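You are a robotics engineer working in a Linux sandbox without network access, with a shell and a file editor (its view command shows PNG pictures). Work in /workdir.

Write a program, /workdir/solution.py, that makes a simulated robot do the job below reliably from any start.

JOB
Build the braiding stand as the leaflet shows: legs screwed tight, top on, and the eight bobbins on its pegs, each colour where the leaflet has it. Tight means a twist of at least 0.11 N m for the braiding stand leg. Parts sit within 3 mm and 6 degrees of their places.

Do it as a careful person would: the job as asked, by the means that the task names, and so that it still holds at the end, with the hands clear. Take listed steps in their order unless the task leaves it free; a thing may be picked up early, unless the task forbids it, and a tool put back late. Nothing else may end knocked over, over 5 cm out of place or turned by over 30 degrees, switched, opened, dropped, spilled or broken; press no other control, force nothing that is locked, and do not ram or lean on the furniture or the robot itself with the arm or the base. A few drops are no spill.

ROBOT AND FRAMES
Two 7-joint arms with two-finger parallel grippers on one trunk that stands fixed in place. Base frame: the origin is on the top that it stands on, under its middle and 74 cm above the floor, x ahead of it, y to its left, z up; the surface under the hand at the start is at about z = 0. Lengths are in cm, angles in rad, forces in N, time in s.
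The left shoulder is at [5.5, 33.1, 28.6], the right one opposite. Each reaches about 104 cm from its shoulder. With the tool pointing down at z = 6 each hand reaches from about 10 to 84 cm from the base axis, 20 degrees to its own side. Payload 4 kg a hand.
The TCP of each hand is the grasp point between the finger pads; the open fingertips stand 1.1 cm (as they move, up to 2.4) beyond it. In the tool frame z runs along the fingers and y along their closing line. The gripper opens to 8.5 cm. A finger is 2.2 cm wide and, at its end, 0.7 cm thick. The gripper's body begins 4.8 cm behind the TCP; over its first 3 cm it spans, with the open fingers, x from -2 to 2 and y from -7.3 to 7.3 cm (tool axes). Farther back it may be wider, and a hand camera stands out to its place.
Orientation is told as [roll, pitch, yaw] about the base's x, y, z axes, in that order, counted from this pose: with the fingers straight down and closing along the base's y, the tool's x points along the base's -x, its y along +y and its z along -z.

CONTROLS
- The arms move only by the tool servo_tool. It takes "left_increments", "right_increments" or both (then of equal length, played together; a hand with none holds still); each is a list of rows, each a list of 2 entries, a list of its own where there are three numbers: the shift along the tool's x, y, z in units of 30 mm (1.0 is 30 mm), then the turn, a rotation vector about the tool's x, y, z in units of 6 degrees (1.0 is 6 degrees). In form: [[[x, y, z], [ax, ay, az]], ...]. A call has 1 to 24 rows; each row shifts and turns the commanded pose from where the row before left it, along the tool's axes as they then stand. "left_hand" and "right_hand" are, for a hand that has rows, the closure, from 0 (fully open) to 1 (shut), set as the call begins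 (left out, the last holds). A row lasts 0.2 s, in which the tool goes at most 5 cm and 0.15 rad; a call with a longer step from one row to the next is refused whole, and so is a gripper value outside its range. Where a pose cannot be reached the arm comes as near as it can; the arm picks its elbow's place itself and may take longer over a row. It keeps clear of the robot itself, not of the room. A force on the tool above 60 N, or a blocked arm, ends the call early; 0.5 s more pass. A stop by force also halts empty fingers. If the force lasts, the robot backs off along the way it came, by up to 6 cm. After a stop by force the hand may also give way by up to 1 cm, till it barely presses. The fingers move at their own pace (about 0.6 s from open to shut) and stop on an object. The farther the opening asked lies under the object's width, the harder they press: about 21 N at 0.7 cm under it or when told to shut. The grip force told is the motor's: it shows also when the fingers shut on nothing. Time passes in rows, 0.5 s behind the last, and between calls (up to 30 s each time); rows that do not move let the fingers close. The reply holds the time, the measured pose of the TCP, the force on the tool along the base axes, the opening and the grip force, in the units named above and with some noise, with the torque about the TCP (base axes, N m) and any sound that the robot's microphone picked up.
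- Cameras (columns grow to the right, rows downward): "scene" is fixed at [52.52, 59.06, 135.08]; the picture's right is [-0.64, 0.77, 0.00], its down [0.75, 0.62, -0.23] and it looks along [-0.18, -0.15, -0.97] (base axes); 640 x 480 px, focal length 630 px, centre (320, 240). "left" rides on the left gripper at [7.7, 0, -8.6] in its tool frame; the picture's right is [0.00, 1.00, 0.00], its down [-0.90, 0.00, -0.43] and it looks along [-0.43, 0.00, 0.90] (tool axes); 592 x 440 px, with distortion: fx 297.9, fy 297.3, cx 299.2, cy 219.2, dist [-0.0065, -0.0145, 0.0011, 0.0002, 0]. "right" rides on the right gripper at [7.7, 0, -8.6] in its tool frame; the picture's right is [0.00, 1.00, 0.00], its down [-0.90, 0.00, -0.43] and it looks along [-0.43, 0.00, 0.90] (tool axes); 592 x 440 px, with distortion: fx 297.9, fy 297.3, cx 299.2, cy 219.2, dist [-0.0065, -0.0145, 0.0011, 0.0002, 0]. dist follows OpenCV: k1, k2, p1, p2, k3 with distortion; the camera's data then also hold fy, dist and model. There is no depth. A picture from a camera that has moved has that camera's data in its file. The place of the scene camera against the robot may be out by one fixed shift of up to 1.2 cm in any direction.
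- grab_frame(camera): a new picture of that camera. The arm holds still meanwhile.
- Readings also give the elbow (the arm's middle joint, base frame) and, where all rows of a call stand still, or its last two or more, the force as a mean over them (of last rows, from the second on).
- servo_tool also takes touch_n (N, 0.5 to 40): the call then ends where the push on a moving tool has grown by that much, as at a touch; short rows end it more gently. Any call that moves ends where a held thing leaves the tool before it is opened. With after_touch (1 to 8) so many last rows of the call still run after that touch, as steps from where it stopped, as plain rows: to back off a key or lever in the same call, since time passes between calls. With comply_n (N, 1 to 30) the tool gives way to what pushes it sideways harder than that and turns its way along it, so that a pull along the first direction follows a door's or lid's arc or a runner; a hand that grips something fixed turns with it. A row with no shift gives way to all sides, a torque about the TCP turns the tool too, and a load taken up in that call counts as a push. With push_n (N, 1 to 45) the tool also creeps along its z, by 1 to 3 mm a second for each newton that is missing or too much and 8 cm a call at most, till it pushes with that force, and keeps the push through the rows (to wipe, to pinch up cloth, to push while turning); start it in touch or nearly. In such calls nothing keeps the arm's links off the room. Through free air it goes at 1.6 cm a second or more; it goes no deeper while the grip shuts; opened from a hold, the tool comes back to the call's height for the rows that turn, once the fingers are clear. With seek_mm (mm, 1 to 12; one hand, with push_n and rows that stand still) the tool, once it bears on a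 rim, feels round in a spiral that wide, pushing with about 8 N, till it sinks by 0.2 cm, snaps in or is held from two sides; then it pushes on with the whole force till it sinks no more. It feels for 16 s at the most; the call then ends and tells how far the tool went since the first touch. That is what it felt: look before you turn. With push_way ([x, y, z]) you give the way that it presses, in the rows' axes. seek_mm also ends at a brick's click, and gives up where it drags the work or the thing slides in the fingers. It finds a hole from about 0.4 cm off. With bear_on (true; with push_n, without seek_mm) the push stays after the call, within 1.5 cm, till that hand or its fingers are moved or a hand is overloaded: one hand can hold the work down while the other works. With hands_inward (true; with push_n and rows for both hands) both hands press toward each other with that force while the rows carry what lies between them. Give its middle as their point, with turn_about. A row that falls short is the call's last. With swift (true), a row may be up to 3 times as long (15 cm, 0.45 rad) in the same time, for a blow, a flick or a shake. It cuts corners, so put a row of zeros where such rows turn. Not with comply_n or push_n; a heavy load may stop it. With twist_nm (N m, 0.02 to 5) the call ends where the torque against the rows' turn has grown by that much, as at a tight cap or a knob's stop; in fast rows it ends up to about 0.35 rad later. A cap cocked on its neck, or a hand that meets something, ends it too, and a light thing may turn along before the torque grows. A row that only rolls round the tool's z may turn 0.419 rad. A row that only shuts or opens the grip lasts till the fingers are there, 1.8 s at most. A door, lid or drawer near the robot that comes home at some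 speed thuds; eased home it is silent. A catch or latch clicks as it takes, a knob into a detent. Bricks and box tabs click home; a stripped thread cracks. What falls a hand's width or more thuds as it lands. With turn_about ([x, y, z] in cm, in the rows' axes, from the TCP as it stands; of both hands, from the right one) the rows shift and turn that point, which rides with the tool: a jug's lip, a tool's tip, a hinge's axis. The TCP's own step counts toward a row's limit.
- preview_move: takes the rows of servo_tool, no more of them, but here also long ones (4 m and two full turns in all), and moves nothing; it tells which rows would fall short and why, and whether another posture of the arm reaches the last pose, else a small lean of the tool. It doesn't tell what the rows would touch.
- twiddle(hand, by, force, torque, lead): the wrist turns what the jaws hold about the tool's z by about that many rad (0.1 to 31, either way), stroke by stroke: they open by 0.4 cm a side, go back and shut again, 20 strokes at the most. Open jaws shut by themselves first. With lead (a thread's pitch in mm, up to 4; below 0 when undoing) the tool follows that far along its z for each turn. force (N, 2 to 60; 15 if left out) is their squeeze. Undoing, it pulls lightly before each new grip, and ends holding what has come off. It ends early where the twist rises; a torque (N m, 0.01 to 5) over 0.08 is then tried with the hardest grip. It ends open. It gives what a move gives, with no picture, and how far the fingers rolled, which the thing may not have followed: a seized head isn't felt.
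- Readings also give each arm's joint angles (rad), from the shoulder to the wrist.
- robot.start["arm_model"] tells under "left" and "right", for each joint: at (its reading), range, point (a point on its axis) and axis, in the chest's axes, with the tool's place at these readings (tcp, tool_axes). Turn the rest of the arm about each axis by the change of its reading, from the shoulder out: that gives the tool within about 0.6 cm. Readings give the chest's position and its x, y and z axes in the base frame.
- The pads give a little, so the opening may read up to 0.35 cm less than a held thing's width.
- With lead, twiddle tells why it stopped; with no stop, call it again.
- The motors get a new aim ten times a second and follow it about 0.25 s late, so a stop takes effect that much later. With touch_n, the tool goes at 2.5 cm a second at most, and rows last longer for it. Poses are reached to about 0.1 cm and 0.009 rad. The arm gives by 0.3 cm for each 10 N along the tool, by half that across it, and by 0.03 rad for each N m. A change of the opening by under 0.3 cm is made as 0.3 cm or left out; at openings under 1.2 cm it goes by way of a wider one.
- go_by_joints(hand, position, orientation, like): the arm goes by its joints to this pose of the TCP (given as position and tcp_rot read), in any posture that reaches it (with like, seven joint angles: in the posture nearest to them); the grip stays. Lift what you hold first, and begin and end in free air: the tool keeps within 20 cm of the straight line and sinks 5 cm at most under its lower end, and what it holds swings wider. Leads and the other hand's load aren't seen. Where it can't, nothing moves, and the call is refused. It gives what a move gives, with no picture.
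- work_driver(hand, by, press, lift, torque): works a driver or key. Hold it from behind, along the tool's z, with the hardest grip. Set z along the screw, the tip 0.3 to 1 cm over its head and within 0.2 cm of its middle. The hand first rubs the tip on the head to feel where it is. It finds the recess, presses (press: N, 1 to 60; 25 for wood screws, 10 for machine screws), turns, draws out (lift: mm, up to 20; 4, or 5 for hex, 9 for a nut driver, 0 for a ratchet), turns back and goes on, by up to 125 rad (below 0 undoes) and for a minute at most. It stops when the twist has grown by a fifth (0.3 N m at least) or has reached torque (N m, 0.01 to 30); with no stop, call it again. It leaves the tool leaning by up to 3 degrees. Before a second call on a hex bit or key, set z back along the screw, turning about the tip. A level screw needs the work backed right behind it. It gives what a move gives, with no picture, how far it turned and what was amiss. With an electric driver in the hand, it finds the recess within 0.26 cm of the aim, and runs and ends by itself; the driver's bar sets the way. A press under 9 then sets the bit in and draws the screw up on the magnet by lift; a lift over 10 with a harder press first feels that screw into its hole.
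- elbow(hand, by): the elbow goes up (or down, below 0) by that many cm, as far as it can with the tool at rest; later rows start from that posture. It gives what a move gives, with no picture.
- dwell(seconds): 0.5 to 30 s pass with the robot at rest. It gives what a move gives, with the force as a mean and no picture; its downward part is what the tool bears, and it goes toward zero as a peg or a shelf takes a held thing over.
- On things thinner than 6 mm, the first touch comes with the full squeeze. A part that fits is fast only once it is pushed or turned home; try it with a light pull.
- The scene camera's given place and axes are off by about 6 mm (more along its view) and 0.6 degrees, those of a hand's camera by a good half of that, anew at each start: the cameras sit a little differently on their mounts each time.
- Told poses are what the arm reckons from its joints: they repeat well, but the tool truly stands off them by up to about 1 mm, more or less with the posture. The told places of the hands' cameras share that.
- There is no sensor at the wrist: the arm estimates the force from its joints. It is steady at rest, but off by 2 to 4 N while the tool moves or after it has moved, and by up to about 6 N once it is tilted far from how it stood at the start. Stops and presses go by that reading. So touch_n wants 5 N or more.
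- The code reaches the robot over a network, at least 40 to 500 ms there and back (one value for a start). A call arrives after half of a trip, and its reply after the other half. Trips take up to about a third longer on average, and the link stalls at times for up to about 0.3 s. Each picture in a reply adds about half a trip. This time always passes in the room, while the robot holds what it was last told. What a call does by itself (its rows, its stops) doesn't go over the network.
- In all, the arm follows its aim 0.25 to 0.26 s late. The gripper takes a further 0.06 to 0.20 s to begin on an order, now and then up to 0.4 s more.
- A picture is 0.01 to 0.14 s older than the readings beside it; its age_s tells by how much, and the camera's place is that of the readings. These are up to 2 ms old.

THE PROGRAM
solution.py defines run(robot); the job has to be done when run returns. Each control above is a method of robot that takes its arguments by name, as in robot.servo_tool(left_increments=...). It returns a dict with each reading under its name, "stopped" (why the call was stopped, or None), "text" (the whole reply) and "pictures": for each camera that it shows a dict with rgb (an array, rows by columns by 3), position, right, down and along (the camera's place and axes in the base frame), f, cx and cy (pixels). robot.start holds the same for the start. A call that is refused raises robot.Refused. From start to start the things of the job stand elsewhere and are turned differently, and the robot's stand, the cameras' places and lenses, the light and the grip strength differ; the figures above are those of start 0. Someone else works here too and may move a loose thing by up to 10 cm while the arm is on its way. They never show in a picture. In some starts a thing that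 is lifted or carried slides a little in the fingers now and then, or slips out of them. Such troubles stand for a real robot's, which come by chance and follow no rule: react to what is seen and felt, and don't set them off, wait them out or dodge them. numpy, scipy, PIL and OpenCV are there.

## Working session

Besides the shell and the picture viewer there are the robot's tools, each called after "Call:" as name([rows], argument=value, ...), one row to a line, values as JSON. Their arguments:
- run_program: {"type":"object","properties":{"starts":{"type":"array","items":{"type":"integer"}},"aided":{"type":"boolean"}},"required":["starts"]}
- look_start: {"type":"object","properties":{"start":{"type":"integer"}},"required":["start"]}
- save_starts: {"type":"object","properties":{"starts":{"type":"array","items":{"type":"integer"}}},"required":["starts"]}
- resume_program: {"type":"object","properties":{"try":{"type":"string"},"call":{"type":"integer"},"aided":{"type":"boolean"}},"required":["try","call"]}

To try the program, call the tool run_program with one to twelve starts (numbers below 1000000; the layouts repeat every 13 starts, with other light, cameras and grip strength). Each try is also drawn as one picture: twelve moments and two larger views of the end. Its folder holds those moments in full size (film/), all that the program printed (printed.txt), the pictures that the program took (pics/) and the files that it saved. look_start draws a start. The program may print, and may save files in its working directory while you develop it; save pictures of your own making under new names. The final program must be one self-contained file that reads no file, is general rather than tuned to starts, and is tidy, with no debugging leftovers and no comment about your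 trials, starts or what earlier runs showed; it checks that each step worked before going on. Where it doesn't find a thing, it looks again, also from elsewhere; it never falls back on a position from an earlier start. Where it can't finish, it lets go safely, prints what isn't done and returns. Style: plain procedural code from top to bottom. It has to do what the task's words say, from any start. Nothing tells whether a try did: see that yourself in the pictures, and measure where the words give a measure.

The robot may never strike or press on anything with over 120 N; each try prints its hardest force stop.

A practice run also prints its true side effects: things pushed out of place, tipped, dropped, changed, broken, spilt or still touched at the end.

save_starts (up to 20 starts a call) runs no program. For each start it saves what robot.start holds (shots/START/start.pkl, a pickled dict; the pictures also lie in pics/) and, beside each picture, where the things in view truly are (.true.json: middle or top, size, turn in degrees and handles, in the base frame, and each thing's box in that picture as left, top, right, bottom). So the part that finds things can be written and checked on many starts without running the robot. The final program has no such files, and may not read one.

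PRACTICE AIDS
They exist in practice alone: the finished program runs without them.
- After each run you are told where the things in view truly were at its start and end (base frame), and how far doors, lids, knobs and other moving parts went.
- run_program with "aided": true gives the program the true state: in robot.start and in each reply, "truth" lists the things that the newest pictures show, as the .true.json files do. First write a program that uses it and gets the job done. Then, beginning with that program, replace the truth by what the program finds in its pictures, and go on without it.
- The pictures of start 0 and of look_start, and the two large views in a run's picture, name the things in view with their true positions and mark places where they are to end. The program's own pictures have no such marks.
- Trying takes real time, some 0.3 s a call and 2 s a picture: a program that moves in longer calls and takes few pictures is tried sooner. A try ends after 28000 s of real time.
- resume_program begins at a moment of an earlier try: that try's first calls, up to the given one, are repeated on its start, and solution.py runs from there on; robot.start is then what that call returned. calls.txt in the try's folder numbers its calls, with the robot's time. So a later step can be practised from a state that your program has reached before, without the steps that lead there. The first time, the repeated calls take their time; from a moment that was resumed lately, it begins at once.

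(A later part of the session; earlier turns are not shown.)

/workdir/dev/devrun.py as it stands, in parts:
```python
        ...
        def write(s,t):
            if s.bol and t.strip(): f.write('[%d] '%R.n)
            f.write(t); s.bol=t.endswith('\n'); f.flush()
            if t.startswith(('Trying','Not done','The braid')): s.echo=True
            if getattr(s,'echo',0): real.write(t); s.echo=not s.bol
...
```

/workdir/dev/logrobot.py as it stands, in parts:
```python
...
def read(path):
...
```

```bash
cd /workdir; cat src/f_steps.py; cat dev/build.py dev/devrun.py dev/logrobot.py
```

```text
# ---------------------------------------------------------------- getting ready

def outward(job, place):
    return np.arctan2(place[1] - job.shoulder[1], place[0] - job.shoulder[0])


def supposing(job, **changes):
    return SimpleNamespace(**{**vars(job), **changes})


def park_right_hand(job):
    place, axes = tool_pose(job, "right")
    for goal in ([*place[:2], max(place[2], 36)], [35, -30, 42]):
        if not glide(job, np.array(goal, float), axes, step=4, hand="right"):
            raise Trouble("the right hand cannot get out of the way")


def read_leaflet(job):
    for stance in READING_STANCES:
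        travel(job, np.array(stance))
        job.plan = read_plan(look(job))
        if job.plan:
            return
    raise Trouble("the leaflet cannot be read")


def take_stock(job, views):
    """Find all that is still needed in these views; give the name of what is missing, or None."""
    for some in [views] if job.mount.any() else [[view] for view in views]:
        foot = find_disc(job, some, foot_shape(job), 0, 0.0 if job.foot is None else job.foot[2])
        if foot is not None:
            break
    else:
        return "foot"
    job.foot = foot
    if not job.mount.any():
        calibrate(job, views)
    job.top = None if job.topped else find_disc(job, views, TOP.shape, TOP_BORE + 0.8, 0.0)
    find_legs(job, views)
    if len(job.legs) == 4 or any(min(np.linalg.norm(leg - job.rack, axis=1)) > 1 for leg in job.legs if job.rack):
        job.rack = list(job.legs)
    find_bobbins(job, views)
    print("stock", job.foot.round(2), job.top, np.round(job.legs, 1).tolist(), [(b.colour, b.at.round(1).tolist()) for b in job.bobbins])  # dev
    if len(job.legs) + len(job.screwed) < 4:
        return "leg"
    if len(job.bobbins) + len(job.pegged) < 8:
        return "bobbin"
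    return "top" if job.top is None and not job.topped else None


def survey(job):
    """Look over the table from above, from more places if something is missing."""
    views = []
    set_opening(job, FULL_OPENING)
    for degrees, reach, height in LOOKOUTS:
        bearing = np.radians(degrees)
        travel(job, np.array([*(job.shoulder + reach * heading(bearing))[:2], height, bearing, 0]))
        views.append(look(job))
        if len(views) in (4, 6, 8):
            missing = take_stock(job, views)
            if missing is None:
                return views
    raise Trouble("cannot find a " + missing)


def get_bearings(job):
    """Find all parts, then put the camera right with close views of the foot."""
    views = survey(job)
    for side, tilt, back in ((-1.2, 0.0, 14), (0, 0.35, 15), (1.2, 0.0, 14)):
        stance = stance_at([*job.foot[:2], FOOT_H], outward(job, job.foot) + side, tilt, (-3, 0, back))
        if joints_for(job, stance, False)[1][0] > 0 and clearance(stance, hand_and_load(job), obstacles(job))[0] > 1:
            travel(job, stance)
            views.append(look(job))
    calibrate(job, views)


def make_room(job):
    """Draw the foot a little away from the arm if the hand could not get at its rear pegs."""
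    def worth(move):
        then = supposing(job, foot=job.foot + move[0] * heading(job.foot[2] + move[1]), legs=[], screwed={0, 1, 2, 3})
        room = min(peg_stances(then, peg, BOBBIN_TILTS[1:5])[1].max(initial=-5) for peg in (3, 4))
        others = [(job.top[:2], TOP_R + 0.5)] + [(bobbin.at[:2], 5.0) for bobbin in job.bobbins]
        nudge = max(min(FOOT_R + size, np.linalg.norm(at - job.foot[:2])) - np.linalg.norm(at - then.foot[:2]) for at, size in others)
        return min(room, 0.6) - 0.03 * move[0] - 0.2 * max(nudge, 0)

    length, side = max([(0, 0)] + [(length, side) for length in (2, 3.5) for side in (np.pi / 8, -np.pi / 8)], key=worth)
    print("pull", length, side)  # dev
    if not length:
        return
    way = heading(job.foot[2] + side)
    stance = np.array([*(job.foot + PEG_CIRCLE * way)[:2], PEG_TOP + 0.7, job.foot[2] + side, 0])
    set_opening(job, 3)
    travel(job, raised(stance, 4))
    see_foot(job)
    stance[:2] = job.foot[:2] + PEG_CIRCLE * way[:2]
    reach(job, stance)
    set_opening(job, 0)
    shift(job, length * way, step=0.6, rest=1)
    set_opening(job, 3)
    shift(job, 6 * UP, step=2.5)
    job.foot = job.foot + (length - 0.4) * way
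    see_foot(job, 0.2)


# ---------------------------------------------------------------- picking and placing

def see_foot(job, turns=0.07):
    view = look(job)
    if job.held and not fit_load(job, view):
        raise Trouble(f"the {job.held.part.name} is not in the fingers as it was")
    if not fit_foot(job, view, turns):
        raise Trouble("the foot is not where it was")
    return view


def reach(job, stance):
    """Go the last, short way to a grip."""
    if not glide(job, *pose_of(stance), step=1.3):
        raise Trouble("something is in the way of the fingers")
    settle(job, *pose_of(stance), within=0.08)


def holding(job):
    return job.held is not None and abs(job.reading["left_opening"] - job.held.part.width) < 0.35


def grip(job, part, place, axes, lift):
    """Shut the fingers on the part that lies at this pose, and lift it."""
    set_opening(job, part.width - 0.8)
    tool, tool_axes = tool_pose(job)
    job.held = SimpleNamespace(part=part, place=tool_axes.T @ (place - tool), axes=tool_axes.T @ axes, home=(tool, tool_axes))
    job.held.place[1] *= part is TOP
    if not (holding(job) and shift(job, lift * UP) and holding(job)):
        raise Trouble(f"the {part.name} did not come up with the hand")


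def release(job, opening, lift):
    job.held = None
    set_opening(job, opening)
    shift(job, lift * UP, step=1.3)


def line_up(job, spot):
    """Measure foot and load anew, and bring the load upright to this spot in the foot's frame."""
    see_foot(job)
    part, (_, tool_axes), (_, axes) = job.held.part, tool_pose(job), load_pose(job)
    fix = np.cross(axes[:, 2], UP) * (0.5 if part is BOBBIN else 1)
    if part is TOP:
        fix = fix + wrap(job.foot[2] - np.arctan2(axes[1, 0], axes[0, 0]), np.pi / 2) * UP
    end = job.held.place + part.end * job.held.axes[:, 2]
    goal, tool_axes = [*job.foot[:2], 0] + turn(job.foot[2] * UP) @ spot, turn(fix) @ tool_axes
    settle(job, goal - tool_axes @ end, tool_axes, [end], within=0.04)


def insert(job, spot, mouth, depth, enough, force):
    """Lower the load's end through a `mouth` at that height, by `depth`; `enough` of that shows that it is in."""
    line_up(job, [*spot, mouth + 0.7])
    for miss in range(6):
        line_up(job, [*(spot + 0.12 * (miss > 1) * heading(1.7 * miss)[:2]), mouth + 0.5])
        shift(job, -(depth + 0.7) * UP, step=0.4, touch_n=force)
        if not holding(job):
            raise Trouble(f"the {job.held.part.name} slipped out")
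        sunk = mouth - load_pose(job)[0][2] - job.held.part.end
        print("sunk", round(sunk, 2), "of", depth, job.reading["left_contact_force"], bool(job.reading["stopped"]))  # dev
        if sunk > enough:
            return
        shift(job, (sunk + 0.8) * UP, step=0.6)
    raise Trouble(f"the {job.held.part.name} does not go in")


# ---------------------------------------------------------------- the legs

def pick_leg(job):
    options = []
    for leg in job.legs:
        others = [other for other in job.legs if other is not leg]
        stances, room = rate_stances(job, [*leg, LEG_GRIP], np.radians([0, 5, 10, 15, 20]), (0, 0, 0), 4.4, 7,
                                     obstacles(supposing(job, legs=others)), False)
        if len(stances):
            scores = room.clip(max=1) - 0.2 * abs(joints_for(job, stances, False)[0][:, 6]) - 1.5 * stances[:, 4] + 0.03 * leg[0]
            options.append((scores.max(), stances[scores.argmax()], others))
    if not options:
        raise Trouble("no leg is in reach")
    _, stance, others = max(options, key=lambda option: option[0])
    set_opening(job, 4.4)
    shift(job, max(30 - tool_pose(job)[0][2], 0) * UP, step=4)
    go_by_joints(job, raised(stance, 11.5), False)
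    glide(job, *pose_of(raised(stance, 7.5)))
    leg = fit_leg(job, [look(job)], stance, 0.8, obstacles(supposing(job, legs=others)))
    print("leg", round(leg.found, 2), (leg.place[:2] - stance[:2]).round(2), stance.round(2))  # dev
    if leg.found < 0.36:
        raise Trouble("the leg is not where it was")
    stance[:2] = (leg.place + (LEG_GRIP - RACK_SHOULDER) * leg.axes[:, 2])[:2]
    reach(job, stance)
    job.legs = others
    grip(job, LEG, np.array([*stance[:2], RACK_SHOULDER]), np.eye(3), 7)


def start_leg(job, hole):
    """Set the held leg into its insert and turn it in far enough to stand."""
    place, side = ring(job.foot, LEG_CIRCLE, 4)[hole], outward(job, job.foot)
    axis = job.held.axes[:, 2]
    travel(job, stance_at([*place, SEAT + 5], outward(job, place) + 0.5, np.arctan2(-axis[0], -axis[2]), job.held.place))
    insert(job, ring(np.zeros(3), LEG_CIRCLE, 4)[hole], FOOT_H, STUD - THREAD, 0.4, 6)
    (tool, axes), (place, _) = tool_pose(job), load_pose(job)
    glide(job, place + turn(-UP) @ (tool - place) - 0.03 * UP, turn(-UP) @ axes)
    job.held = None
    job.screwed.add(hole)
    set_opening(job, 3.4)


def tighten_leg(job, hole):
    place = ring(job.foot, LEG_CIRCLE, 4)[hole]
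    stance = np.array([*place, SEAT - 1.1, outward(job, place), 0])
    if np.linalg.norm(tool_pose(job)[0] - stance[:3]) > 3:
        set_opening(job, 3.4)
        travel(job, raised(stance, 7))
    reach(job, stance)
    for _ in range(4):
        job.reading = job.robot.twiddle(hand="left", by=22, torque=0.15, force=25, lead=10 * PITCH)
        print("twiddle", job.reading["text"].split("\n")[-3:], job.reading["left_position"])  # dev
        if job.reading["stopped"]:
            break
    tight = "torque asked for" in str(job.reading["stopped"])
    shift(job, 7 * UP, step=2.5)
    view = see_foot(job, 0.35)
    place = np.array([*ring(job.foot, LEG_CIRCLE, 4)[hole], SEAT + THREAD / 2])
    leg = fit(job, [view], LEG.shape, place, np.eye(3), (0.02, 0.02, 0.5, 0, 0, 0), in_front(job, place, LEG_R), (8, 4, 2))
    print("seat", round(leg.found, 2), (leg.place - place + THREAD / 2 * UP).round(2))  # dev
    if leg.found < 0.3:
        job.screwed.discard(hole)
        raise Trouble("the leg does not stand in its insert")
    if not tight or leg.place[2] > SEAT + 0.25:
        raise Trouble("the leg is not tight yet")


def mount_leg(job, hole):
    if hole not in job.screwed:
        if job.held is None:
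            pick_leg(job)
        start_leg(job, hole)
    tighten_leg(job, hole)


# ---------------------------------------------------------------- the bobbins

def peg_stances(job, peg, tilts):
    """The stances that hold a bobbin on this peg, reaching in between the legs, and their room."""
    point = [*ring(job.foot, PEG_CIRCLE, 8)[peg], FOOT_H + BOBBIN_GRIP]
    return rate_stances(job, point, tilts, PINCH, 4.2, 4, obstacles(job), True)


def merits(job, stances, room, side):
    joints, slack = joints_for(job, stances, True)
    return np.interp(room, [-5, 0.2, 0.5, 0.9], [-50, -1, 0, 0.5]) + slack.clip(max=0.3) + 0.2 * (joints[:, 4] * side > 0), joints


def wrist_side(job):
    return job.flipped * job.reading["left_joint angles"][4]


def plan_bobbin(job, bobbin, peg, side):
    """The best stance to take this bobbin for this peg, and its score."""
    ends, end_room = peg_stances(job, peg, BOBBIN_TILTS)
    rest = supposing(job, bobbins=[other for other in job.bobbins if other is not bobbin])
    starts, start_room = rate_stances(job, bobbin.at - (BOBBIN_H - BOBBIN_GRIP) * UP, BOBBIN_TILTS, PINCH, 4.8, 4, obstacles(rest), True)
    if not len(ends) or not len(starts):
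        return -200, None
    (end_merit, end_joints), (start_merit, start_joints) = merits(job, ends, end_room, side), merits(job, starts, start_room, 0)
    scores = (1.5 * end_merit - 0.3 * abs(ends[:, 4] + 0.75))[:, None] + start_merit - 0.05 * abs(end_joints[:, None] - start_joints).sum(2)
    scores -= 100 * (ends[:, 4, None] != starts[:, 4]) + 3 * (end_joints[:, 4, None] * start_joints[:, 4] < 0)
    return scores.max(), starts[scores.max(0).argmax()]


def pick_bobbin(job, peg):
    pair = [bobbin for bobbin in job.bobbins if bobbin.colour == job.plan[peg]]
    later = [k for k in PEG_ORDER if job.plan[k] == job.plan[peg] and k != peg and k not in job.pegged]
    plans = [plan_bobbin(job, bobbin, peg, wrist_side(job)) for bobbin in pair]
    totals = [score + sum(plan_bobbin(job, other, k, 0)[0] for other in pair if other is not bobbin for k in later)
              for bobbin, (score, _) in zip(pair, plans)]
    bobbin, (score, stance) = pair[np.argmax(totals)], plans[np.argmax(totals)]
    print("plan", peg, bobbin.colour, round(score, 2), stance)  # dev
    if score < -10:
        raise Trouble("the hand cannot get at the bobbin")
    set_opening(job, 4.8)
    travel(job, raised(stance, 5), True)
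    others = [other for other in job.bobbins if other is not bobbin]
    place = fit_bobbin(job, [look(job)], bobbin.colour, bobbin.at, 0.8, bobbin.at[2] - BOBBIN_H, obstacles(supposing(job, bobbins=others)))
    if place is None:
        raise Trouble("the bobbin is not where it was")
    reach(job, stance_at(place + BOBBIN_GRIP * UP, *stance[3:], PINCH))
    job.bobbins = others
    grip(job, BOBBIN, place, np.eye(3), 5)


def mount_bobbin(job, peg):
    if job.held is None:
        pick_bobbin(job, peg)
    axis = job.held.axes[:, 2]
    stances, room = peg_stances(job, peg, [np.arctan2(-axis[0], -axis[2])])
    if not len(stances) or room.max() < -0.3:
        raise Trouble("the hand cannot get at the peg")
    merit, joints = merits(job, stances, room, wrist_side(job))
    best = (1.5 * merit - 0.05 * abs(joints - job.reading["left_joint angles"]).sum(1)).argmax()
    print("peg", peg, stances[best].round(2), room[best].round(2))  # dev
    travel(job, raised(stances[best], 4), True)
    insert(job, ring(np.zeros(3), PEG_CIRCLE, 8)[peg], PEG_TOP, PEG_TOP - FOOT_H, 1.2, 9)
    release(job, 4.2, 4.5)
    job.pegged.add(peg)
    view = see_foot(job)
    centre = ring(job.foot, PEG_CIRCLE, 8)[peg]
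    place = fit_bobbin(job, [view], job.plan[peg], centre, 0.3, FOOT_H, in_front(job, centre, BOBBIN_R))
    if place is None or np.linalg.norm(place - [*centre, FOOT_H]) > 0.5:
        job.pegged.discard(peg)
        raise Trouble("the bobbin does not sit on its peg")


# ---------------------------------------------------------------- the top

def top_stances(pose, height):
    """The stances that hold the top at this pose by its wall, with one finger in the middle hole."""
    return np.array([[*(pose[:2] + TOP_GRIP * heading(angle)[:2]), height + TOP_GRIP_Z, angle + side, 0]
                     for side in (-np.pi / 2, np.pi / 2) for angle in pose[2] + np.arange(4) * np.pi / 2])


def ease(job, stances):
    joints, slack = joints_for(job, stances, False)
    room = clearance(raised(stances, 0.3), hand_balls(7.2), obstacles(supposing(job, top=None)))
    return 5 * slack.clip(max=0.3) - 0.15 * abs(joints[:, 6]) + 3 * room.clip(max=0.3)


def pick_top(job):
    set_opening(job, 7.2)
    choice = ease(job, top_stances(job.top, 0)).argmax()
    travel(job, raised(top_stances(job.top, 0)[choice], 5))
    pose = fit_disc(job, [look(job)], TOP.shape, job.top, in_front(job, job.top, 1), 0.1, reach=14)
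    if pose is None:
        raise Trouble("the top is not where it was")
    stance = top_stances(pose, 0)[choice]
    settle(job, *pose_of(raised(stance, 5)))
    reach(job, stance)
    job.top = None
    grip(job, TOP, np.array([*pose[:2], 0]), turn(pose[2] * UP), 4)


def mount_top(job, _):
    if job.held is None:
        pick_top(job)
    stances = top_stances(job.foot, SEAT + 3.8)
    stances = stances[np.linalg.norm((stances[:, :3] + axes_of(stances) @ job.held.place)[:, :2] - job.foot[:2], axis=1) < 3]
    travel(job, stances[ease(job, stances).argmax()])
    insert(job, np.zeros(2), SEAT + TENON, TENON, 1.2, 12)
    release(job, 7.2, 8)
    job.topped = True
    view = see_foot(job)
    top = fit(job, [view], TOP.shape, np.array([*job.foot[:2], SEAT]), turn(job.foot[2] * UP), TOP.play, [], (12, 6, 3, 2))
    print("seated", round(top.found, 2), (top.place - [*job.foot[:2], SEAT]).round(2), np.degrees(top.axes[:2, 2]).round(1))  # dev
    if top.found < 0.42 or np.linalg.norm(top.place - [*job.foot[:2], SEAT]) > 0.35:
        job.topped = False
        raise Trouble("the top does not sit on the legs")


# ---------------------------------------------------------------- the job

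def regroup(job):
    """After a step went wrong: get clear and see how things stand now."""
    if not holding(job):
        job.held = None
        set_opening(job, job.reading["left_opening"] + 1.2)
    shift(job, 3 * UP)
    if job.held is None:
        survey(job)


def run(robot):
    first_joint, second_joint = robot.start["arm_model"]["left"]["point"][:2]
    job = SimpleNamespace(
        robot=robot, reading=robot.start, shoulder=np.add(robot.start["chest position"], [*first_joint[:2], second_joint[2]]),
        flipped=False, held=None, grey=None, mount=np.zeros(6), plan=None,
        foot=None, top=None, legs=[], rack=[], bobbins=[], screwed=set(), pegged=set(), topped=False)
    steps = [(mount_leg, hole) for hole in HOLE_ORDER] + [(mount_bobbin, peg) for peg in PEG_ORDER] + [(mount_top, None)]
    try:
        park_right_hand(job)
        get_bearings(job)
        read_leaflet(job)
        make_room(job)
        for step, place in steps:
            for tries_left in (4, 3, 2, 1, 0):
                try:
                    print("==", step.__name__, place, job.reading["t"], flush=True)  # dev
                    step(job, place)
                    break
                except Trouble as trouble:
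                    print("Trying again:", trouble)
                    if not tries_left:
                        raise
                    regroup(job)
        travel(job, np.array([*(job.shoulder[:2] + [22, 20]), 38, 0.7, 0]))
        print("The braiding stand is built.")
    except Trouble as trouble:
        print("Not done:", trouble)
import glob,sys,re
code=''.join(open(f).read().rstrip('\n')+'\n\n\n' for f in sorted(glob.glob('/workdir/src/*.py'))).rstrip('\n')+'\n'
mode=sys.argv[1] if len(sys.argv)>1 else 'dev'
if mode=='final':
    code=''.join(l for l in code.splitlines(True) if not l.rstrip().endswith('# dev'))
else:
    code+='''

_run=run
def run(robot):
    import sys,traceback; sys.path.insert(0,'/workdir/dev')
    import devrun; devrun.go(globals(),robot,%r)
'''%(sys.argv[2:],)
open('/workdir/solution.py','w').write(code); compile(code,'solution.py','exec'); print(len(code.splitlines()),'lines')
import dis,builtins,ast,types
g={}; exec(compile(code,'s','exec'),g); used=set()
def walk(c):
    for i in dis.get_instructions(c):
        if i.opname in('LOAD_GLOBAL','LOAD_NAME'):
            used.add(i.argval)
            if i.argval not in g and not hasattr(builtins,i.argval) and i.argval!='__name__': print('UNDEFINED',i.argval,'in',c.co_name)
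    for k in c.co_consts:
        if isinstance(k,types.CodeType): walk(k)
walk(compile(code,'s','exec')); print('unused:',[k for k in g if k not in used and not k.startswith('__') and k!='run'])
names=[n.name for n in ast.parse(code).body if isinstance(n,ast.FunctionDef)]; print('twice:',{n for n in names if names.count(n)>1}-{'run'})
for f in ast.parse(code).body:
    if isinstance(f,ast.FunctionDef):
        loc={n.id for n in ast.walk(f) if isinstance(n,ast.Name) and isinstance(n.ctx,ast.Store)}|{a.arg for a in f.args.args}
        called={n.func.id for n in ast.walk(f) if isinstance(n,ast.Call) and isinstance(n.func,ast.Name)}
        if loc&called&set(names): print('SHADOW',f.name,loc&called&set(names))
import sys,traceback,time
from logrobot import LogRobot
def go(g,robot,args):
    real=sys.stdout; f=open('out.txt','w'); R=LogRobot(robot); R.max_calls=1100; R.max_wall=2700
    class W:
        bol=True
        def write(s,t):
            if s.bol and t.strip(): f.write('[%d] '%R.n)
            f.write(t); s.bol=t.endswith('\n'); f.flush()
            if t.startswith(('Trying','Not done','The braid')): s.echo=True
            if getattr(s,'echo',0): real.write(t); s.echo=not s.bol
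        def flush(s): pass
    sys.stdout=W()
    try:
        if args:
            import inject; inject.install(g,R,args)
        g['_run'](R)
    except BaseException: traceback.print_exc(file=f); real.write(traceback.format_exc()[-600:])
    finally: f.write('END t=%s calls=%d wall=%.0f\n'%(R.last['t'],R.n,time.time()-R.t0)); f.flush(); sys.stdout=real
import pickle, numpy as np, cv2, time, sys
class LogRobot:
    max_calls=700; max_wall=1700
    def __init__(s,robot,first=0):
        s.first=first
        s.r=robot; s.start=robot.start; s.Refused=robot.Refused; s.n=first; s.f=open('log.pk','wb'); s.last=robot.start; s.truth=robot.start.get('truth'); s.t0=time.time(); s.tag=''
        s.dump('start',{},robot.start)
    def dump(s,name,kw,r):
        d=dict(r)
        if d.get('pictures'):
            d['pictures']={k:dict(v,rgb=cv2.imencode('.png',v['rgb'])[1]) for k,v in d['pictures'].items()}
        fr=sys._getframe(2); who=[]
        while fr and len(who)<6: who.append(fr.f_code.co_name); fr=fr.f_back
        pickle.dump(dict(n=s.n,name=name,kw=kw,reply=d,who=who,tag=s.tag,wall=time.time()-s.t0),s.f); s.f.flush()
    def __getattr__(s,name):
        fn=getattr(s.r,name)
        def call(**kw):
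            if s.n>s.first+s.max_calls or time.time()-s.t0>s.max_wall: print('WATCHDOG'); raise SystemExit('watchdog')
            r=fn(**kw); s.n+=1
            if 'truth' in r and r.get('pictures'): s.truth=r['truth']
            if 't' in r: s.last=r
            s.dump(name,kw,r); return r
        return call
def extra(r): return [l for l in r['text'].split('\n') if l and not l.startswith(('left_','right_','chest','t:','left joints','right joints'))]
def read(path):
    out=[]; last=None
    with open(path if path.endswith('.pk') else path+'/log.pk','rb') as f:
        while True:
            try: e=pickle.load(f)
            except Exception: break
            if 't' in e['reply']: last=e['reply']
            e['reading']=last; out.append(e)
    return out
def pic(e,cam='left'):
    p=e['reply']['pictures'][cam]; return dict(p,rgb=cv2.imdecode(p['rgb'],1))
```

```bash
cd /workdir; cat runs/015_start300/out.txt | cut -c1-260; ls runs/015_start300
```

```text
[11] disc 0.79 325
[11] calibrate 0.75 [-0.228  0.122  0.342 -0.001 -0.003 -0.002]
[11] disc 0.87 564
[11] leg 0 0.68 261 [14.34 18.37 19.9 ] [np.float64(0.25), np.float64(0.26), np.float64(0.29), np.float64(0.31), np.float64(0.58), np.float64(0.62), np.float64(0.66), np.float64(0.68)]
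[11] leg 0 0.66 264 [ 8.06 16.98 19.9 ] [np.float64(0.25), np.float64(0.26), np.float64(0.32), np.float64(0.58), np.float64(0.62), np.float64(0.66)]
[11] leg 0 0.62 232 [ 9.41 10.71 19.9 ] [np.float64(0.26), np.float64(0.32), np.float64(0.58), np.float64(0.62)]
[11] leg 0 0.58 274 [15.7  12.08 19.9 ] [np.float64(0.26), np.float64(0.32), np.float64(0.58)]
[11] bobbin 0.59 252 1.0 [18.83 59.1   0.47]
[11] bobbin 0.65 283 1.0 [32.77 64.18  0.51]
[11] bobbin 0.74 261 1.0 [26.19 64.94  0.48]
[11] bobbin 0.71 290 1.0 [38.57 56.87  0.46]
[11] bobbin 0.78 280 1.0 [32.01 57.62  0.47]
[11] bobbin 0.77 264 1.0 [25.44 58.37  0.48]
[11] bobbin 0.72 235 1.0 [39.33 63.44  0.46]
[11] bobbin 0.8 251 1.0 [19.63 65.69  0.47]
[11] stock [24.51 38.13  0.  ] [32.39614798 10.63377027  0.27622763] [[14.3, 18.4], [8.1, 17.0], [9.4, 10.7], [15.7, 12.1]] [('yellow', [18.8, 59.1, 3.9]), ('yellow', [32.8, 64.2, 3.9]), ('blue', [26.2, 64.9, 3.9]), ('blue', [38.6, 56.9, 3.9]), ('red', [32.0, 
[17] calibrate 0.73 [-0.236  0.127  0.472 -0.001 -0.003  0.   ]
[19] pull 3.5 0.39269908169872414
[22] disc 0.67 283
[31] disc 0.65 321
[31] == mount_leg 1 60.8
[36] leg 0.57 [-0.03  0.01] [15.7  12.08 18.5   5.45  0.  ]
[42] load 0.63 110 [-0.06  0.06 -0.05] [-0.4 -0.2]
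[42] disc 0.77 318
[46] load 0.62 113 [-0.01 -0.02  0.04] [ 0.  -0.2]
[46] disc 0.74 328
[48] sunk 0.72 of 0.7250000000000001 [-0.2, 0.3, 0.7] True
[53] twiddle ['chest axes: [[1.0, 0.0, 0.0], [0.0, 1.0, 0.0], [0.0, 0.0, 1.0]]', 'fingers rolled: 16.93', 'strokes: 6'] [23.78, 43.26, 18.78]
[54] twiddle ['fingers rolled: 0.733', 'strokes: 2', 'stopped: the twist at the wrist rose to the torque asked for'] [23.75, 43.29, 18.74]
[56] disc 0.73 420
[56] seat 0.69 [0.   0.   0.03]
[56] == mount_leg 0 182.7
[61] leg 0.51 [-0.    0.08] [ 9.41 10.71 18.5   4.89  0.  ]
[67] load 0.63 114 [-0.01  0.1  -0.02] [-0.2 -0.4]
[67] disc 0.72 337
[71] load 0.66 104 [0.04 0.02 0.  ] [-0.1 -0.3]
[71] disc 0.68 313
[75] sunk 0.73 of 0.7250000000000001 [1.5, 0.4, -0.5] True
[80] twiddle ['chest axes: [[1.0, 0.0, 0.0], [0.0, 1.0, 0.0], [0.0, 0.0, 1.0]]', 'fingers rolled: 15.184', 'strokes: 6'] [31.12, 43.3, 18.81]
[81] twiddle ['fingers rolled: 2.496', 'strokes: 3', 'stopped: the twist at the wrist rose to the torque asked for'] [31.06, 43.31, 18.68]
[83] disc 0.73 435
[83] seat 0.64 [0.01 0.   0.02]
[83] == mount_leg 2 305.8
[88] leg 0.7 [-0.01 -0.  ] [14.34 18.37 18.5   5.31  0.17]
[93] load 0.64 86 [-0.02  0.03 -0.03] [-0.2 -0.7]
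[93] disc 0.71 336
[97] load 0.66 87 [-0.01 -0.01  0.  ] [-0.2 -0.1]
[97] disc 0.68 338
[101] sunk 0.73 of 0.7250000000000001 [0.0, 1.1, -0.3] True
[105] twiddle ['chest axes: [[1.0, 0.0, 0.0], [0.0, 1.0, 0.0], [0.0, 0.0, 1.0]]', 'fingers rolled: 16.581', 'strokes: 6'] [23.53, 36.05, 18.8]
[106] twiddle ['fingers rolled: 1.658', 'strokes: 3', 'stopped: the twist at the wrist rose to the torque asked for'] [23.56, 36.06, 18.7]
[108] disc 0.69 503
[108] seat 0.47 [ 0.01 -0.    0.03]
[108] == mount_leg 3 429.9
[113] leg 0.64 [0.03 0.06] [ 8.06 16.98 18.5   4.82  0.17]
[118] load 0.66 87 [-0.02  0.09 -0.04] [-0.6 -0.1]
[118] disc 0.68 539
[122] load 0.66 87 [0.04 0.01 0.04] [0.  0.1]
[122] disc 0.61 518
[124] sunk 0.71 of 0.7250000000000001 [1.6, 0.6, 0.3] True
[131] twiddle ['chest axes: [[1.0, 0.0, 0.0], [0.0, 1.0, 0.0], [0.0, 0.0, 1.0]]', 'fingers rolled: 15.184', 'strokes: 6'] [30.88, 35.78, 18.69]
[132] twiddle ['fingers rolled: 2.496', 'strokes: 3', 'stopped: the twist at the wrist rose to the torque asked for'] [30.9, 35.82, 18.6]
[134] disc 0.7 588
[134] seat 0.57 [ 0.01 -0.    0.01]
[134] == mount_bobbin 4 553.8
[134] plan 4 yellow 0.71 [32.81423338 65.53903407  3.46202415  4.6774824  -1.01229097]
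[139] bobbin 0.72 141 1.0 [32.8  64.2   0.44]
[143] peg 4 [18.09 37.58  5.15  5.17 -1.01] 0.73
[145] load 0.8 127 [ 0.05 -0.14 -0.12] [-0.2  1.9]
[145] disc 0.69 207
[149] load 0.84 126 [-0.01  0.    0.03] [-0.3  1.3]
[149] disc 0.72 207
[153] sunk 2.39 of 2.3999999999999995 [0.5, -1.6, 4.4] False
[156] disc 0.74 318
[156] bobbin 0.74 135 1.0 [18.63 36.46  2.26]
[156] == mount_bobbin 3 591.0
[156] plan 3 yellow 1.66 [17.83969316 59.38725944  3.7923307   6.00393263 -0.6981317 ]
[159] bobbin 0.88 96 1.0 [18.78 59.03  0.51]
[164] peg 3 [18.34 44.39  5.53  5.24 -0.7 ] 0.8
[166] load 0.85 86 [0.04 0.02 0.03] [-0. -0.]
[166] disc 0.67 477
[170] load 0.83 86 [-0.01  0.    0.03] [-0.  -0.1]
[170] disc 0.67 474
[172] sunk 2.23 of 2.3999999999999995 [0.1, 0.3, 1.5] True
[175] disc 0.69 547
[175] bobbin 0.88 107 1.0 [18.86 43.48  2.36]
[175] == mount_bobbin 2 616.0
[175] plan 2 blue 2.24 [25.08192705 65.25385415  3.68926185  6.00393263 -0.80285146]
[178] bobbin 0.93 102 1.0 [26.11 64.82  0.45]
[182] peg 2 [23.4  49.31  5.41  5.24 -0.8 ] 0.97
[184] load 0.83 97 [ 0.03  0.02 -0.03] [-0.5  0.8]
[184] disc 0.64 570
[188] load 0.87 92 [ 0.   -0.04  0.02] [-0.6  0.8]
[188] disc 0.63 575
[192] sunk 2.34 of 2.3999999999999995 [-0.5, 0.3, 7.3] False
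[195] disc 0.7 651
[195] bobbin 0.88 115 1.0 [23.94 48.36  2.29]
[195] == mount_bobbin 1 643.5
[195] plan 1 blue 2.15 [37.73371004 57.17586311  3.8875588   5.93411946 -0.59341195]
[198] bobbin 0.93 94 1.0 [38.46 56.75  0.48]
[202] peg 1 [30.59 48.94  5.63  5.17 -0.6 ] 0.97
[204] load 0.89 87 [ 0.02 -0.    0.02] [0.  0.1]
[204] disc 0.57 453
[208] load 0.91 88 [ 0.04 -0.   -0.01] [0.2 0.2]
[208] disc 0.58 427
[212] sunk 2.3 of 2.3999999999999995 [0.5, -0.3, 5.3] False
[215] disc 0.57 549
[215] bobbin 0.91 107 1.0 [31.03 48.13  2.34]
[215] == mount_bobbin 0 668.5
[215] plan 0 red 1.95 [26.40836896 58.01502422  3.8095658   2.7925268  -0.6981317 ]
[220] bobbin 0.89 93 1.0 [25.56 58.2   0.5 ]
[224] peg 0 [36.43 42.16  5.53  2.16 -0.69] 1.0
[226] load 0.85 88 [-0.    0.04  0.01] [-0.2 -0.1]
[226] disc 0.53 400
[229] load 0.86 87 [-0.01 -0.02  0.  ] [-0.1 -0.2]
[229] disc 0.5 388
[233] sunk 2.29 of 2.3999999999999995 [0.1, 0.3, 0.8] True
[236] disc 0.58 527
[236] bobbin 0.89 104 1.0 [35.95 42.85  2.34]
[236] == mount_bobbin 7 703.3
[236] plan 7 red 2.14 [33.07610504 56.9496987   3.55295827  2.58308729 -0.90757121]
[239] bobbin 0.91 125 1.0 [32.11 57.44  0.42]
[242] peg 7 [36.38 34.71  5.29  2.09 -0.9 ] 0.93
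[244] load 0.91 116 [-0.02  0.12  0.01] [ 0.9 -1.7]
[244] disc 0.62 687
[246] load 0.9 114 [-0.05 -0.02 -0.01] [ 0.4 -1.6]
[246] disc 0.59 680
[249] sunk 2.36 of 2.3999999999999995 [-1.1, 2.1, 4.8] False
[252] disc 0.65 765
[252] bobbin 0.84 127 1.0 [35.79 35.79  2.24]
[252] == mount_bobbin 6 727.3
[252] plan 6 green 2.18 [39.90837778 62.44691774  3.66948521  2.0943951  -0.80285146]
[255] bobbin 0.91 97 1.0 [39.39 63.19  0.44]
[261] peg 6 [30.87 29.83  5.41  1.75 -0.81] 0.97
[263] load 0.85 99 [-0.    0.    0.04] [ 0.2 -0.6]
[263] disc 0.6 758
[267] load 0.86 96 [-0.02  0.02 -0.04] [ 0.1 -0.6]
[267] disc 0.59 746
[270] sunk 2.36 of 2.3999999999999995 [-1.8, 1.0, 2.0] True
[273] disc 0.65 839
[273] bobbin 0.92 117 1.0 [30.65 30.95  2.27]
[273] == mount_bobbin 5 758.2
[273] plan 5 green 2.1 [20.53409839 64.81513142  3.5537001   2.37364778 -0.90757121]
[276] bobbin 0.89 125 1.0 [19.74 65.49  0.39]
[279] Trying again: the bobbin did not come up with the hand
[292] disc 0.72 1779
[292] disc 0.84 376
[292] bobbin 0.79 253 1.0 [19.62 65.63  0.42]
[292] stock [ 2.731e+01  3.964e+01 -3.000e-02] [32.2959317  10.62147694  0.27408717] [] [('green', [19.6, 65.6, 3.8])]
[292] == mount_bobbin 5 795.3
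[292] plan 5 green 1.8 [20.53154468 64.75629164  3.50160364  2.37364778 -0.90757121]
[297] bobbin 0.87 127 1.0 [19.75 65.54  0.36]
[301] peg 5 [23.7  29.97  5.28  1.68 -0.91] 0.94
[304] load 0.92 114 [-0.02  0.11  0.08] [ 0.1 -2.3]
[304] disc 0.6 734
[308] load 0.94 111 [-0.02  0.03  0.01] [ 0.2 -1.4]
[308] disc 0.61 752
[312] sunk 2.32 of 2.3999999999999995 [-1.4, 3.7, 1.7] True
[315] disc 0.62 847
[315] bobbin 0.81 119 1.0 [23.58 31.08  2.2 ]
[315] == mount_top None 844.8
[320] disc 0.86 185
[325] load 0.81 142 [-0.03  0.22  0.06] [0.5 0.2]
[325] disc 0.82 319
[327] load 0.79 143 [-0.01 -0.03  0.01] [-0.1 -0.2]
[327] disc 0.81 304
[331] sunk 1.53 of 1.6 [-1.0, 2.3, 7.2] False
[334] disc 0.77 536
[334] seated 0.72 [ 0.02 -0.02  0.05] [0.2 0. ]
[335] The braiding stand is built.
END t=880.9 calls=335 wall=1765
calls.txt
film
film.png
log.pk
out.txt
pics
printed.txt
solution.py
```

```bash
cd /workdir; python dev/build.py final; cat dev/data.py dev/show.py dev/ev.py dev/cv.py
```

```text
1107 lines
unused: []
twice: set()
import sys,glob; sys.path.insert(0,'/workdir/dev')
from logrobot import *; from cv import *
import re,os
def frames(run,pat='.'):
    for e in read(run if run.startswith('/') else '/workdir/runs/'+run):
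        if e['name']=='grab_frame' and re.search(pat,e['tag'] or e['who'][1]): yield e
R13=['013_start%d'%s for s in range(200,212)]; R12=['012_start%d'%s for s in (100,101,102,103,106,108,109,110)]
def named(tr,n): return [t for t in tr if t['name'].endswith(n)]
def label(im,s): im=im.copy(); cv2.putText(im,s,(4,16),0,0.55,(255,255,0),1); return im
from layouts import load_src
from types import SimpleNamespace as NS
class Fake:
    def __init__(s): s.e=None
    def grab_frame(s,camera): return {'pictures':{camera:pic(s.e,camera)}}
def newjob():
    return NS(robot=Fake(),reading=None,shoulder=np.array([6,33,28.6]),flipped=False,load=[],foot=None,top=None,legs=[],rack=[],bobbins=[],pegged=set(),screwed=set(),topped=False,grey=None,held=None,mount=np.zeros(6))
def view_of(m,job,e):
    job.robot.e=e; job.reading=e['reading']; v=m.look(job); v.truth=e['reply'].get('truth'); v.tag=e['tag']; v.n=e['n']; v.reading=e['reading']; return v
def overlay(m,v,shape,place,axes,posts=(),s=1,im=None,col=(0,255,255)):
    if im is None: im=cv2.resize(v.picture['rgb'],None,fx=s,fy=s,interpolation=cv2.INTER_CUBIC)
    _,px,_,c=m.outline(v,shape,place[None],axes[None],posts)
    for p in px[0][c[0]>0]: cv2.circle(im,tuple(int(x) for x in np.round(((p+0.5)*s-0.5)*8)),6,col,-1,cv2.LINE_AA,3)
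    return im
def yawed(m,a): return m.turn([0,0,a])
import sys; sys.path.insert(0,'/workdir/dev')
from logrobot import *; from cv import *
import re
L=read('/workdir/runs/'+sys.argv[1]); pat=sys.argv[2]; cols=int(sys.argv[3]) if len(sys.argv)>3 else 3; sc=float(sys.argv[4]) if len(sys.argv)>4 else 1
ims=[]
for e in L:
    if e['name']=='grab_frame' and (re.search(pat,e['tag'] or ' '.join(e['who'])) or re.fullmatch(pat,str(e['n']))):
        im=pic(e,e['kw']['camera'])['rgb'].copy(); im=cv2.resize(im,None,fx=sc,fy=sc,interpolation=cv2.INTER_AREA); cv2.putText(im,'%d %s'%(e['n'],e['tag'] or e['who'][1]),(4,16),0,0.55,(255,255,0),1); ims.append(im)
tile(ims[:24],cols,'/workdir/v/a.png'); print(len(ims))
import sys; sys.path.insert(0,'/workdir/dev')
from logrobot import *
def ev(run,a,b,names=('leg','bobbin','top')):
    for e in read('/workdir/runs/'+run):
        if not a<=e['n']<=b: continue
        r=e['reply']
        if 't' in r: print(e['n'],e['who'][1:3],len(e['kw'].get('left_increments',[])),r['t'],r['left_position'],'o',r['left_opening'],r['left_gripper_force'],'F',r['left_contact_force'],[x[:90] for x in extra(r)])
        elif 'truth' in r:
            p=np.array(e['reading']['left_position']); c=[t for t in r['truth'] if t['name'].endswith(names)]
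            c.sort(key=lambda t:np.linalg.norm(np.array(t['centre'][:2])-p[:2])); print(e['n'],'PIC',e['tag'],[(t['centre'],t['tilt'],t['yaw'],t['foot_top_z']) for t in c[:1]])
if __name__=='__main__':
    for s in sys.argv[1:]:
        run,a,b=s.split(':'); print('---',run); ev(run,int(a),int(b))
import numpy as np, cv2, pickle, json
from PIL import Image
def project(c,P):
    P=np.asarray(P,float); d=P-np.asarray(c['position'])
    z=d@np.asarray(c['along']); x=d@np.asarray(c['right'])/z; y=d@np.asarray(c['down'])/z
    k1,k2,p1,p2,k3=c.get('dist',np.zeros(5)); r2=x*x+y*y; g=1+k1*r2+k2*r2**2+k3*r2**3
    xd=x*g+2*p1*x*y+p2*(r2+2*x*x); yd=y*g+p1*(r2+2*y*y)+2*p2*x*y
    return np.stack([c['f']*xd+c['cx'],c.get('fy',c['f'])*yd+c['cy']],-1)
def ortho(c,cen,z,half,res):
    g=np.arange(-half,half,res); X,Y=np.meshgrid(cen[0]+g,cen[1]+g,indexing='ij')
    uv=project(c,np.stack([X,Y,np.full_like(X,z)],-1)).astype(np.float32)
    return cv2.remap(c['rgb'],uv[...,0],uv[...,1],cv2.INTER_CUBIC)
def grid(im,half,res,step=1):
    im=im.copy()
    for v in np.arange(-int(half),half,step):
        k=int(round((v+half)/res)); 
        im[k,::4]=(0,255,255); im[::4,k]=(0,255,255)
    return im
def tile(ims,cols,path):
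    h=max(i.shape[0] for i in ims); w=max(i.shape[1] for i in ims)
    rows=(len(ims)+cols-1)//cols
    out=np.zeros((h*rows,w*cols,3),np.uint8)
    for k,i in enumerate(ims):
        if i.ndim==2: i=np.dstack([i]*3)
        out[(k//cols)*h:(k//cols)*h+i.shape[0],(k%cols)*w:(k%cols)*w+i.shape[1]]=i
    Image.fromarray(out).save(path)
def zoom(im,box,s):
    return cv2.resize(im[box[1]:box[3],box[0]:box[2]],None,fx=s,fy=s,interpolation=cv2.INTER_CUBIC)
```

```bash
cd /workdir; sed -i 's/^    except Trouble as trouble:\n        print("Not done/XX/' src/f_steps.py; python - <<'E'
p='/workdir/src/f_steps.py'; s=open(p).read()
s=s.replace('''                except Trouble as trouble:
                    print("Trying again:", trouble)''','''                except (Trouble, robot.Refused) as trouble:
                    print("Trying again:", trouble)''')
s=s.replace('''    except Trouble as trouble:
        print("Not done:", trouble)''','''    except (Trouble, robot.Refused) as trouble:
        print("Not done:", trouble)''')
open(p,'w').write(s)
E
python dev/build.py final; grep -v "^\[[0-9]*\] \(disc\|load\|bobbin\)" runs/015_start310/out.txt | cut -c1-200 | tail -70
```

```text
1107 lines
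unused: []
twice: set()
[11] calibrate 0.75 [-0.197 -0.003 -0.532  0.005 -0.003 -0.001]
[11] leg 0 0.56 286 [15.49  7.83 19.9 ] [np.float64(0.16), np.float64(0.19), np.float64(0.32), np.float64(0.35), np.float64(0.5), np.float64(0.52), np.float64(0.56), np.float64(0.56)]
[11] leg 0 0.62 177 [ 9.13  6.9  19.9 ] [np.float64(0.26), np.float64(0.54), np.float64(0.55), np.float64(0.62)]
[11] leg 0 0.55 216 [10.07  0.56 19.9 ] [np.float64(0.26), np.float64(0.54), np.float64(0.55)]
[11] leg 0 0.54 268 [16.41  1.49 19.9 ] [np.float64(0.26), np.float64(0.54)]
[11] stock [ 2.797e+01  2.801e+01 -2.000e-02] [32.06892877 -0.60773478  0.14673876] [[15.5, 7.8], [9.1, 6.9], [10.1, 0.6], [16.4, 1.5]] [('yellow', [17.9, 51.4, 3.9]), ('yellow', [32.2, 55.4, 3.9]), (
[17] calibrate 0.71 [-0.33   0.031 -0.438  0.005 -0.    -0.001]
[19] pull 3.5 -0.39269908169872414
[28] == mount_leg 1 65.6
[33] leg 0.48 [0.02 0.1 ] [16.41  1.49 18.5   5.38  0.  ]
[45] sunk 0.7 of 0.7250000000000001 [-1.6, 0.3, 0.0] True
[50] twiddle ['chest axes: [[1.0, 0.0, 0.0], [0.0, 1.0, 0.0], [0.0, 0.0, 1.0]]', 'fingers rolled: 15.341', 'strokes: 6'] [27.06, 30.74, 18.72]
[51] twiddle ['fingers rolled: 2.077', 'strokes: 3', 'stopped: the twist at the wrist rose to the torque asked for'] [27.05, 30.78, 18.68]
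[53] seat 0.67 [-0.   -0.    0.04]
[53] == mount_leg 0 192.8
[58] leg 0.69 [0.03 0.11] [15.49  7.83 18.5   5.38  0.  ]
[71] sunk 0.66 of 0.7250000000000001 [-2.3, 1.5, 1.0] True
[76] twiddle ['chest axes: [[1.0, 0.0, 0.0], [0.0, 1.0, 0.0], [0.0, 0.0, 1.0]]', 'fingers rolled: 15.184', 'strokes: 6'] [34.41, 30.58, 18.84]
[77] twiddle ['fingers rolled: 2.182', 'strokes: 3', 'stopped: the twist at the wrist rose to the torque asked for'] [34.42, 30.56, 18.76]
[79] seat 0.61 [0.   0.   0.01]
[79] == mount_leg 2 321.0
[84] leg 0.69 [0.05 0.1 ] [ 9.13  6.9  18.5   5.86  0.09]
[96] sunk 0.79 of 0.7250000000000001 [-2.0, 0.6, 2.8] True
[100] twiddle ['chest axes: [[1.0, 0.0, 0.0], [0.0, 1.0, 0.0], [0.0, 0.0, 1.0]]', 'fingers rolled: 15.184', 'strokes: 6'] [26.86, 23.34, 18.75]
[101] twiddle ['fingers rolled: 2.496', 'strokes: 3', 'stopped: the twist at the wrist rose to the torque asked for'] [26.86, 23.36, 18.67]
[103] seat 0.37 [ 0.   -0.    0.07]
[103] == mount_leg 3 448.1
[108] leg 0.65 [0.06 0.07] [10.07  0.56 18.5   5.45  0.17]
[121] sunk 0.71 of 0.7250000000000001 [-1.6, 0.9, 1.2] True
[125] twiddle ['chest axes: [[1.0, 0.0, 0.0], [0.0, 1.0, 0.0], [0.0, 0.0, 1.0]]', 'fingers rolled: 15.184', 'strokes: 6'] [34.22, 23.09, 18.85]
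[126] twiddle ['fingers rolled: 2.269', 'strokes: 4', 'stopped: the twist at the wrist rose to the torque asked for'] [34.23, 23.1, 18.8]
[128] seat 0.46 [ 0.01 -0.    0.05]
[128] == mount_bobbin 4 578.8
[128] plan 4 yellow 1.08 [18.95727373 50.97247349  3.66685958  2.7925268  -0.80285146]
[136] peg 4 [21.55 22.62  5.41  1.12 -0.8 ] 0.57
[144] sunk 2.25 of 2.3999999999999995 [-3.0, 0.3, 1.5] True
[147] == mount_bobbin 3 619.3
[147] plan 3 yellow 0.54 [32.32792391 56.81241027  3.34285211  4.60766923 -1.11701072]
[156] peg 3 [21.86 31.92  5.    5.03 -1.12] 0.53
[164] sunk 2.45 of 2.3999999999999995 [-1.6, -2.2, 4.9] False
[167] == mount_bobbin 2 658.5
[167] plan 2 blue 2.15 [24.6242863  57.09541201  3.68835689  5.86430629 -0.80285146]
[174] peg 2 [27.61 36.77  5.42  4.61 -0.8 ] 0.97
[184] sunk 2.38 of 2.3999999999999995 [-2.0, -1.7, 7.5] False
[187] == mount_bobbin 1 690.2
[187] plan 1 blue 2.16 [37.43387419 48.67358604  3.7684677   4.6774824  -0.6981317 ]
[193] peg 1 [34.83 36.32  5.53  4.47 -0.7 ] 1.0
[201] sunk 2.32 of 2.3999999999999995 [-2.0, 0.7, 2.5] True
[204] == mount_bobbin 0 715.4
[204] plan 0 red 1.92 [31.03567107 50.03164204  3.65825484  4.60766923 -0.80285146]
[212] peg 0 [40.   31.1   5.41  4.12 -0.8 ] 0.88
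[222] sunk 2.34 of 2.3999999999999995 [-2.1, 0.7, 9.2] False
[225] == mount_bobbin 7 747.2
[225] plan 7 red 1.78 [24.08106369 50.96547566  3.86379425  5.09636142 -0.59341195]
[231] peg 7 [39.67 23.79  5.63  4.05 -0.59] 0.74
[240] sunk 2.25 of 2.3999999999999995 [-1.4, 0.2, 1.6] True
[243] == mount_bobbin 6 777.6
[243] plan 6 green 1.91 [39.30856117 53.17584558  3.65266628  2.16420827 -0.80285146]
[251] peg 6 [33.63 17.19  5.41  1.33 -0.8 ] 0.97
[261] sunk 2.28 of 2.3999999999999995 [-2.5, -0.7, 1.9] True
[264] == mount_bobbin 5 818.7
[264] plan 5 green 2.19 [20.27217143 57.55859244  3.66126895  2.86233997 -0.80285146]
[272] peg 5 [26.49 17.3   5.41  1.26 -0.8 ] 0.97
[283] sunk 2.28 of 2.3999999999999995 [-3.2, -1.0, 1.7] True
[286] == mount_top None 859.4
[305] sunk 1.53 of 1.6 [-2.1, 0.2, 4.5] False
[308] seated 0.63 [-0.   -0.01  0.03] [0.1 0.2]
[309] The braiding stand is built.
END t=906.9 calls=309 wall=1737
```

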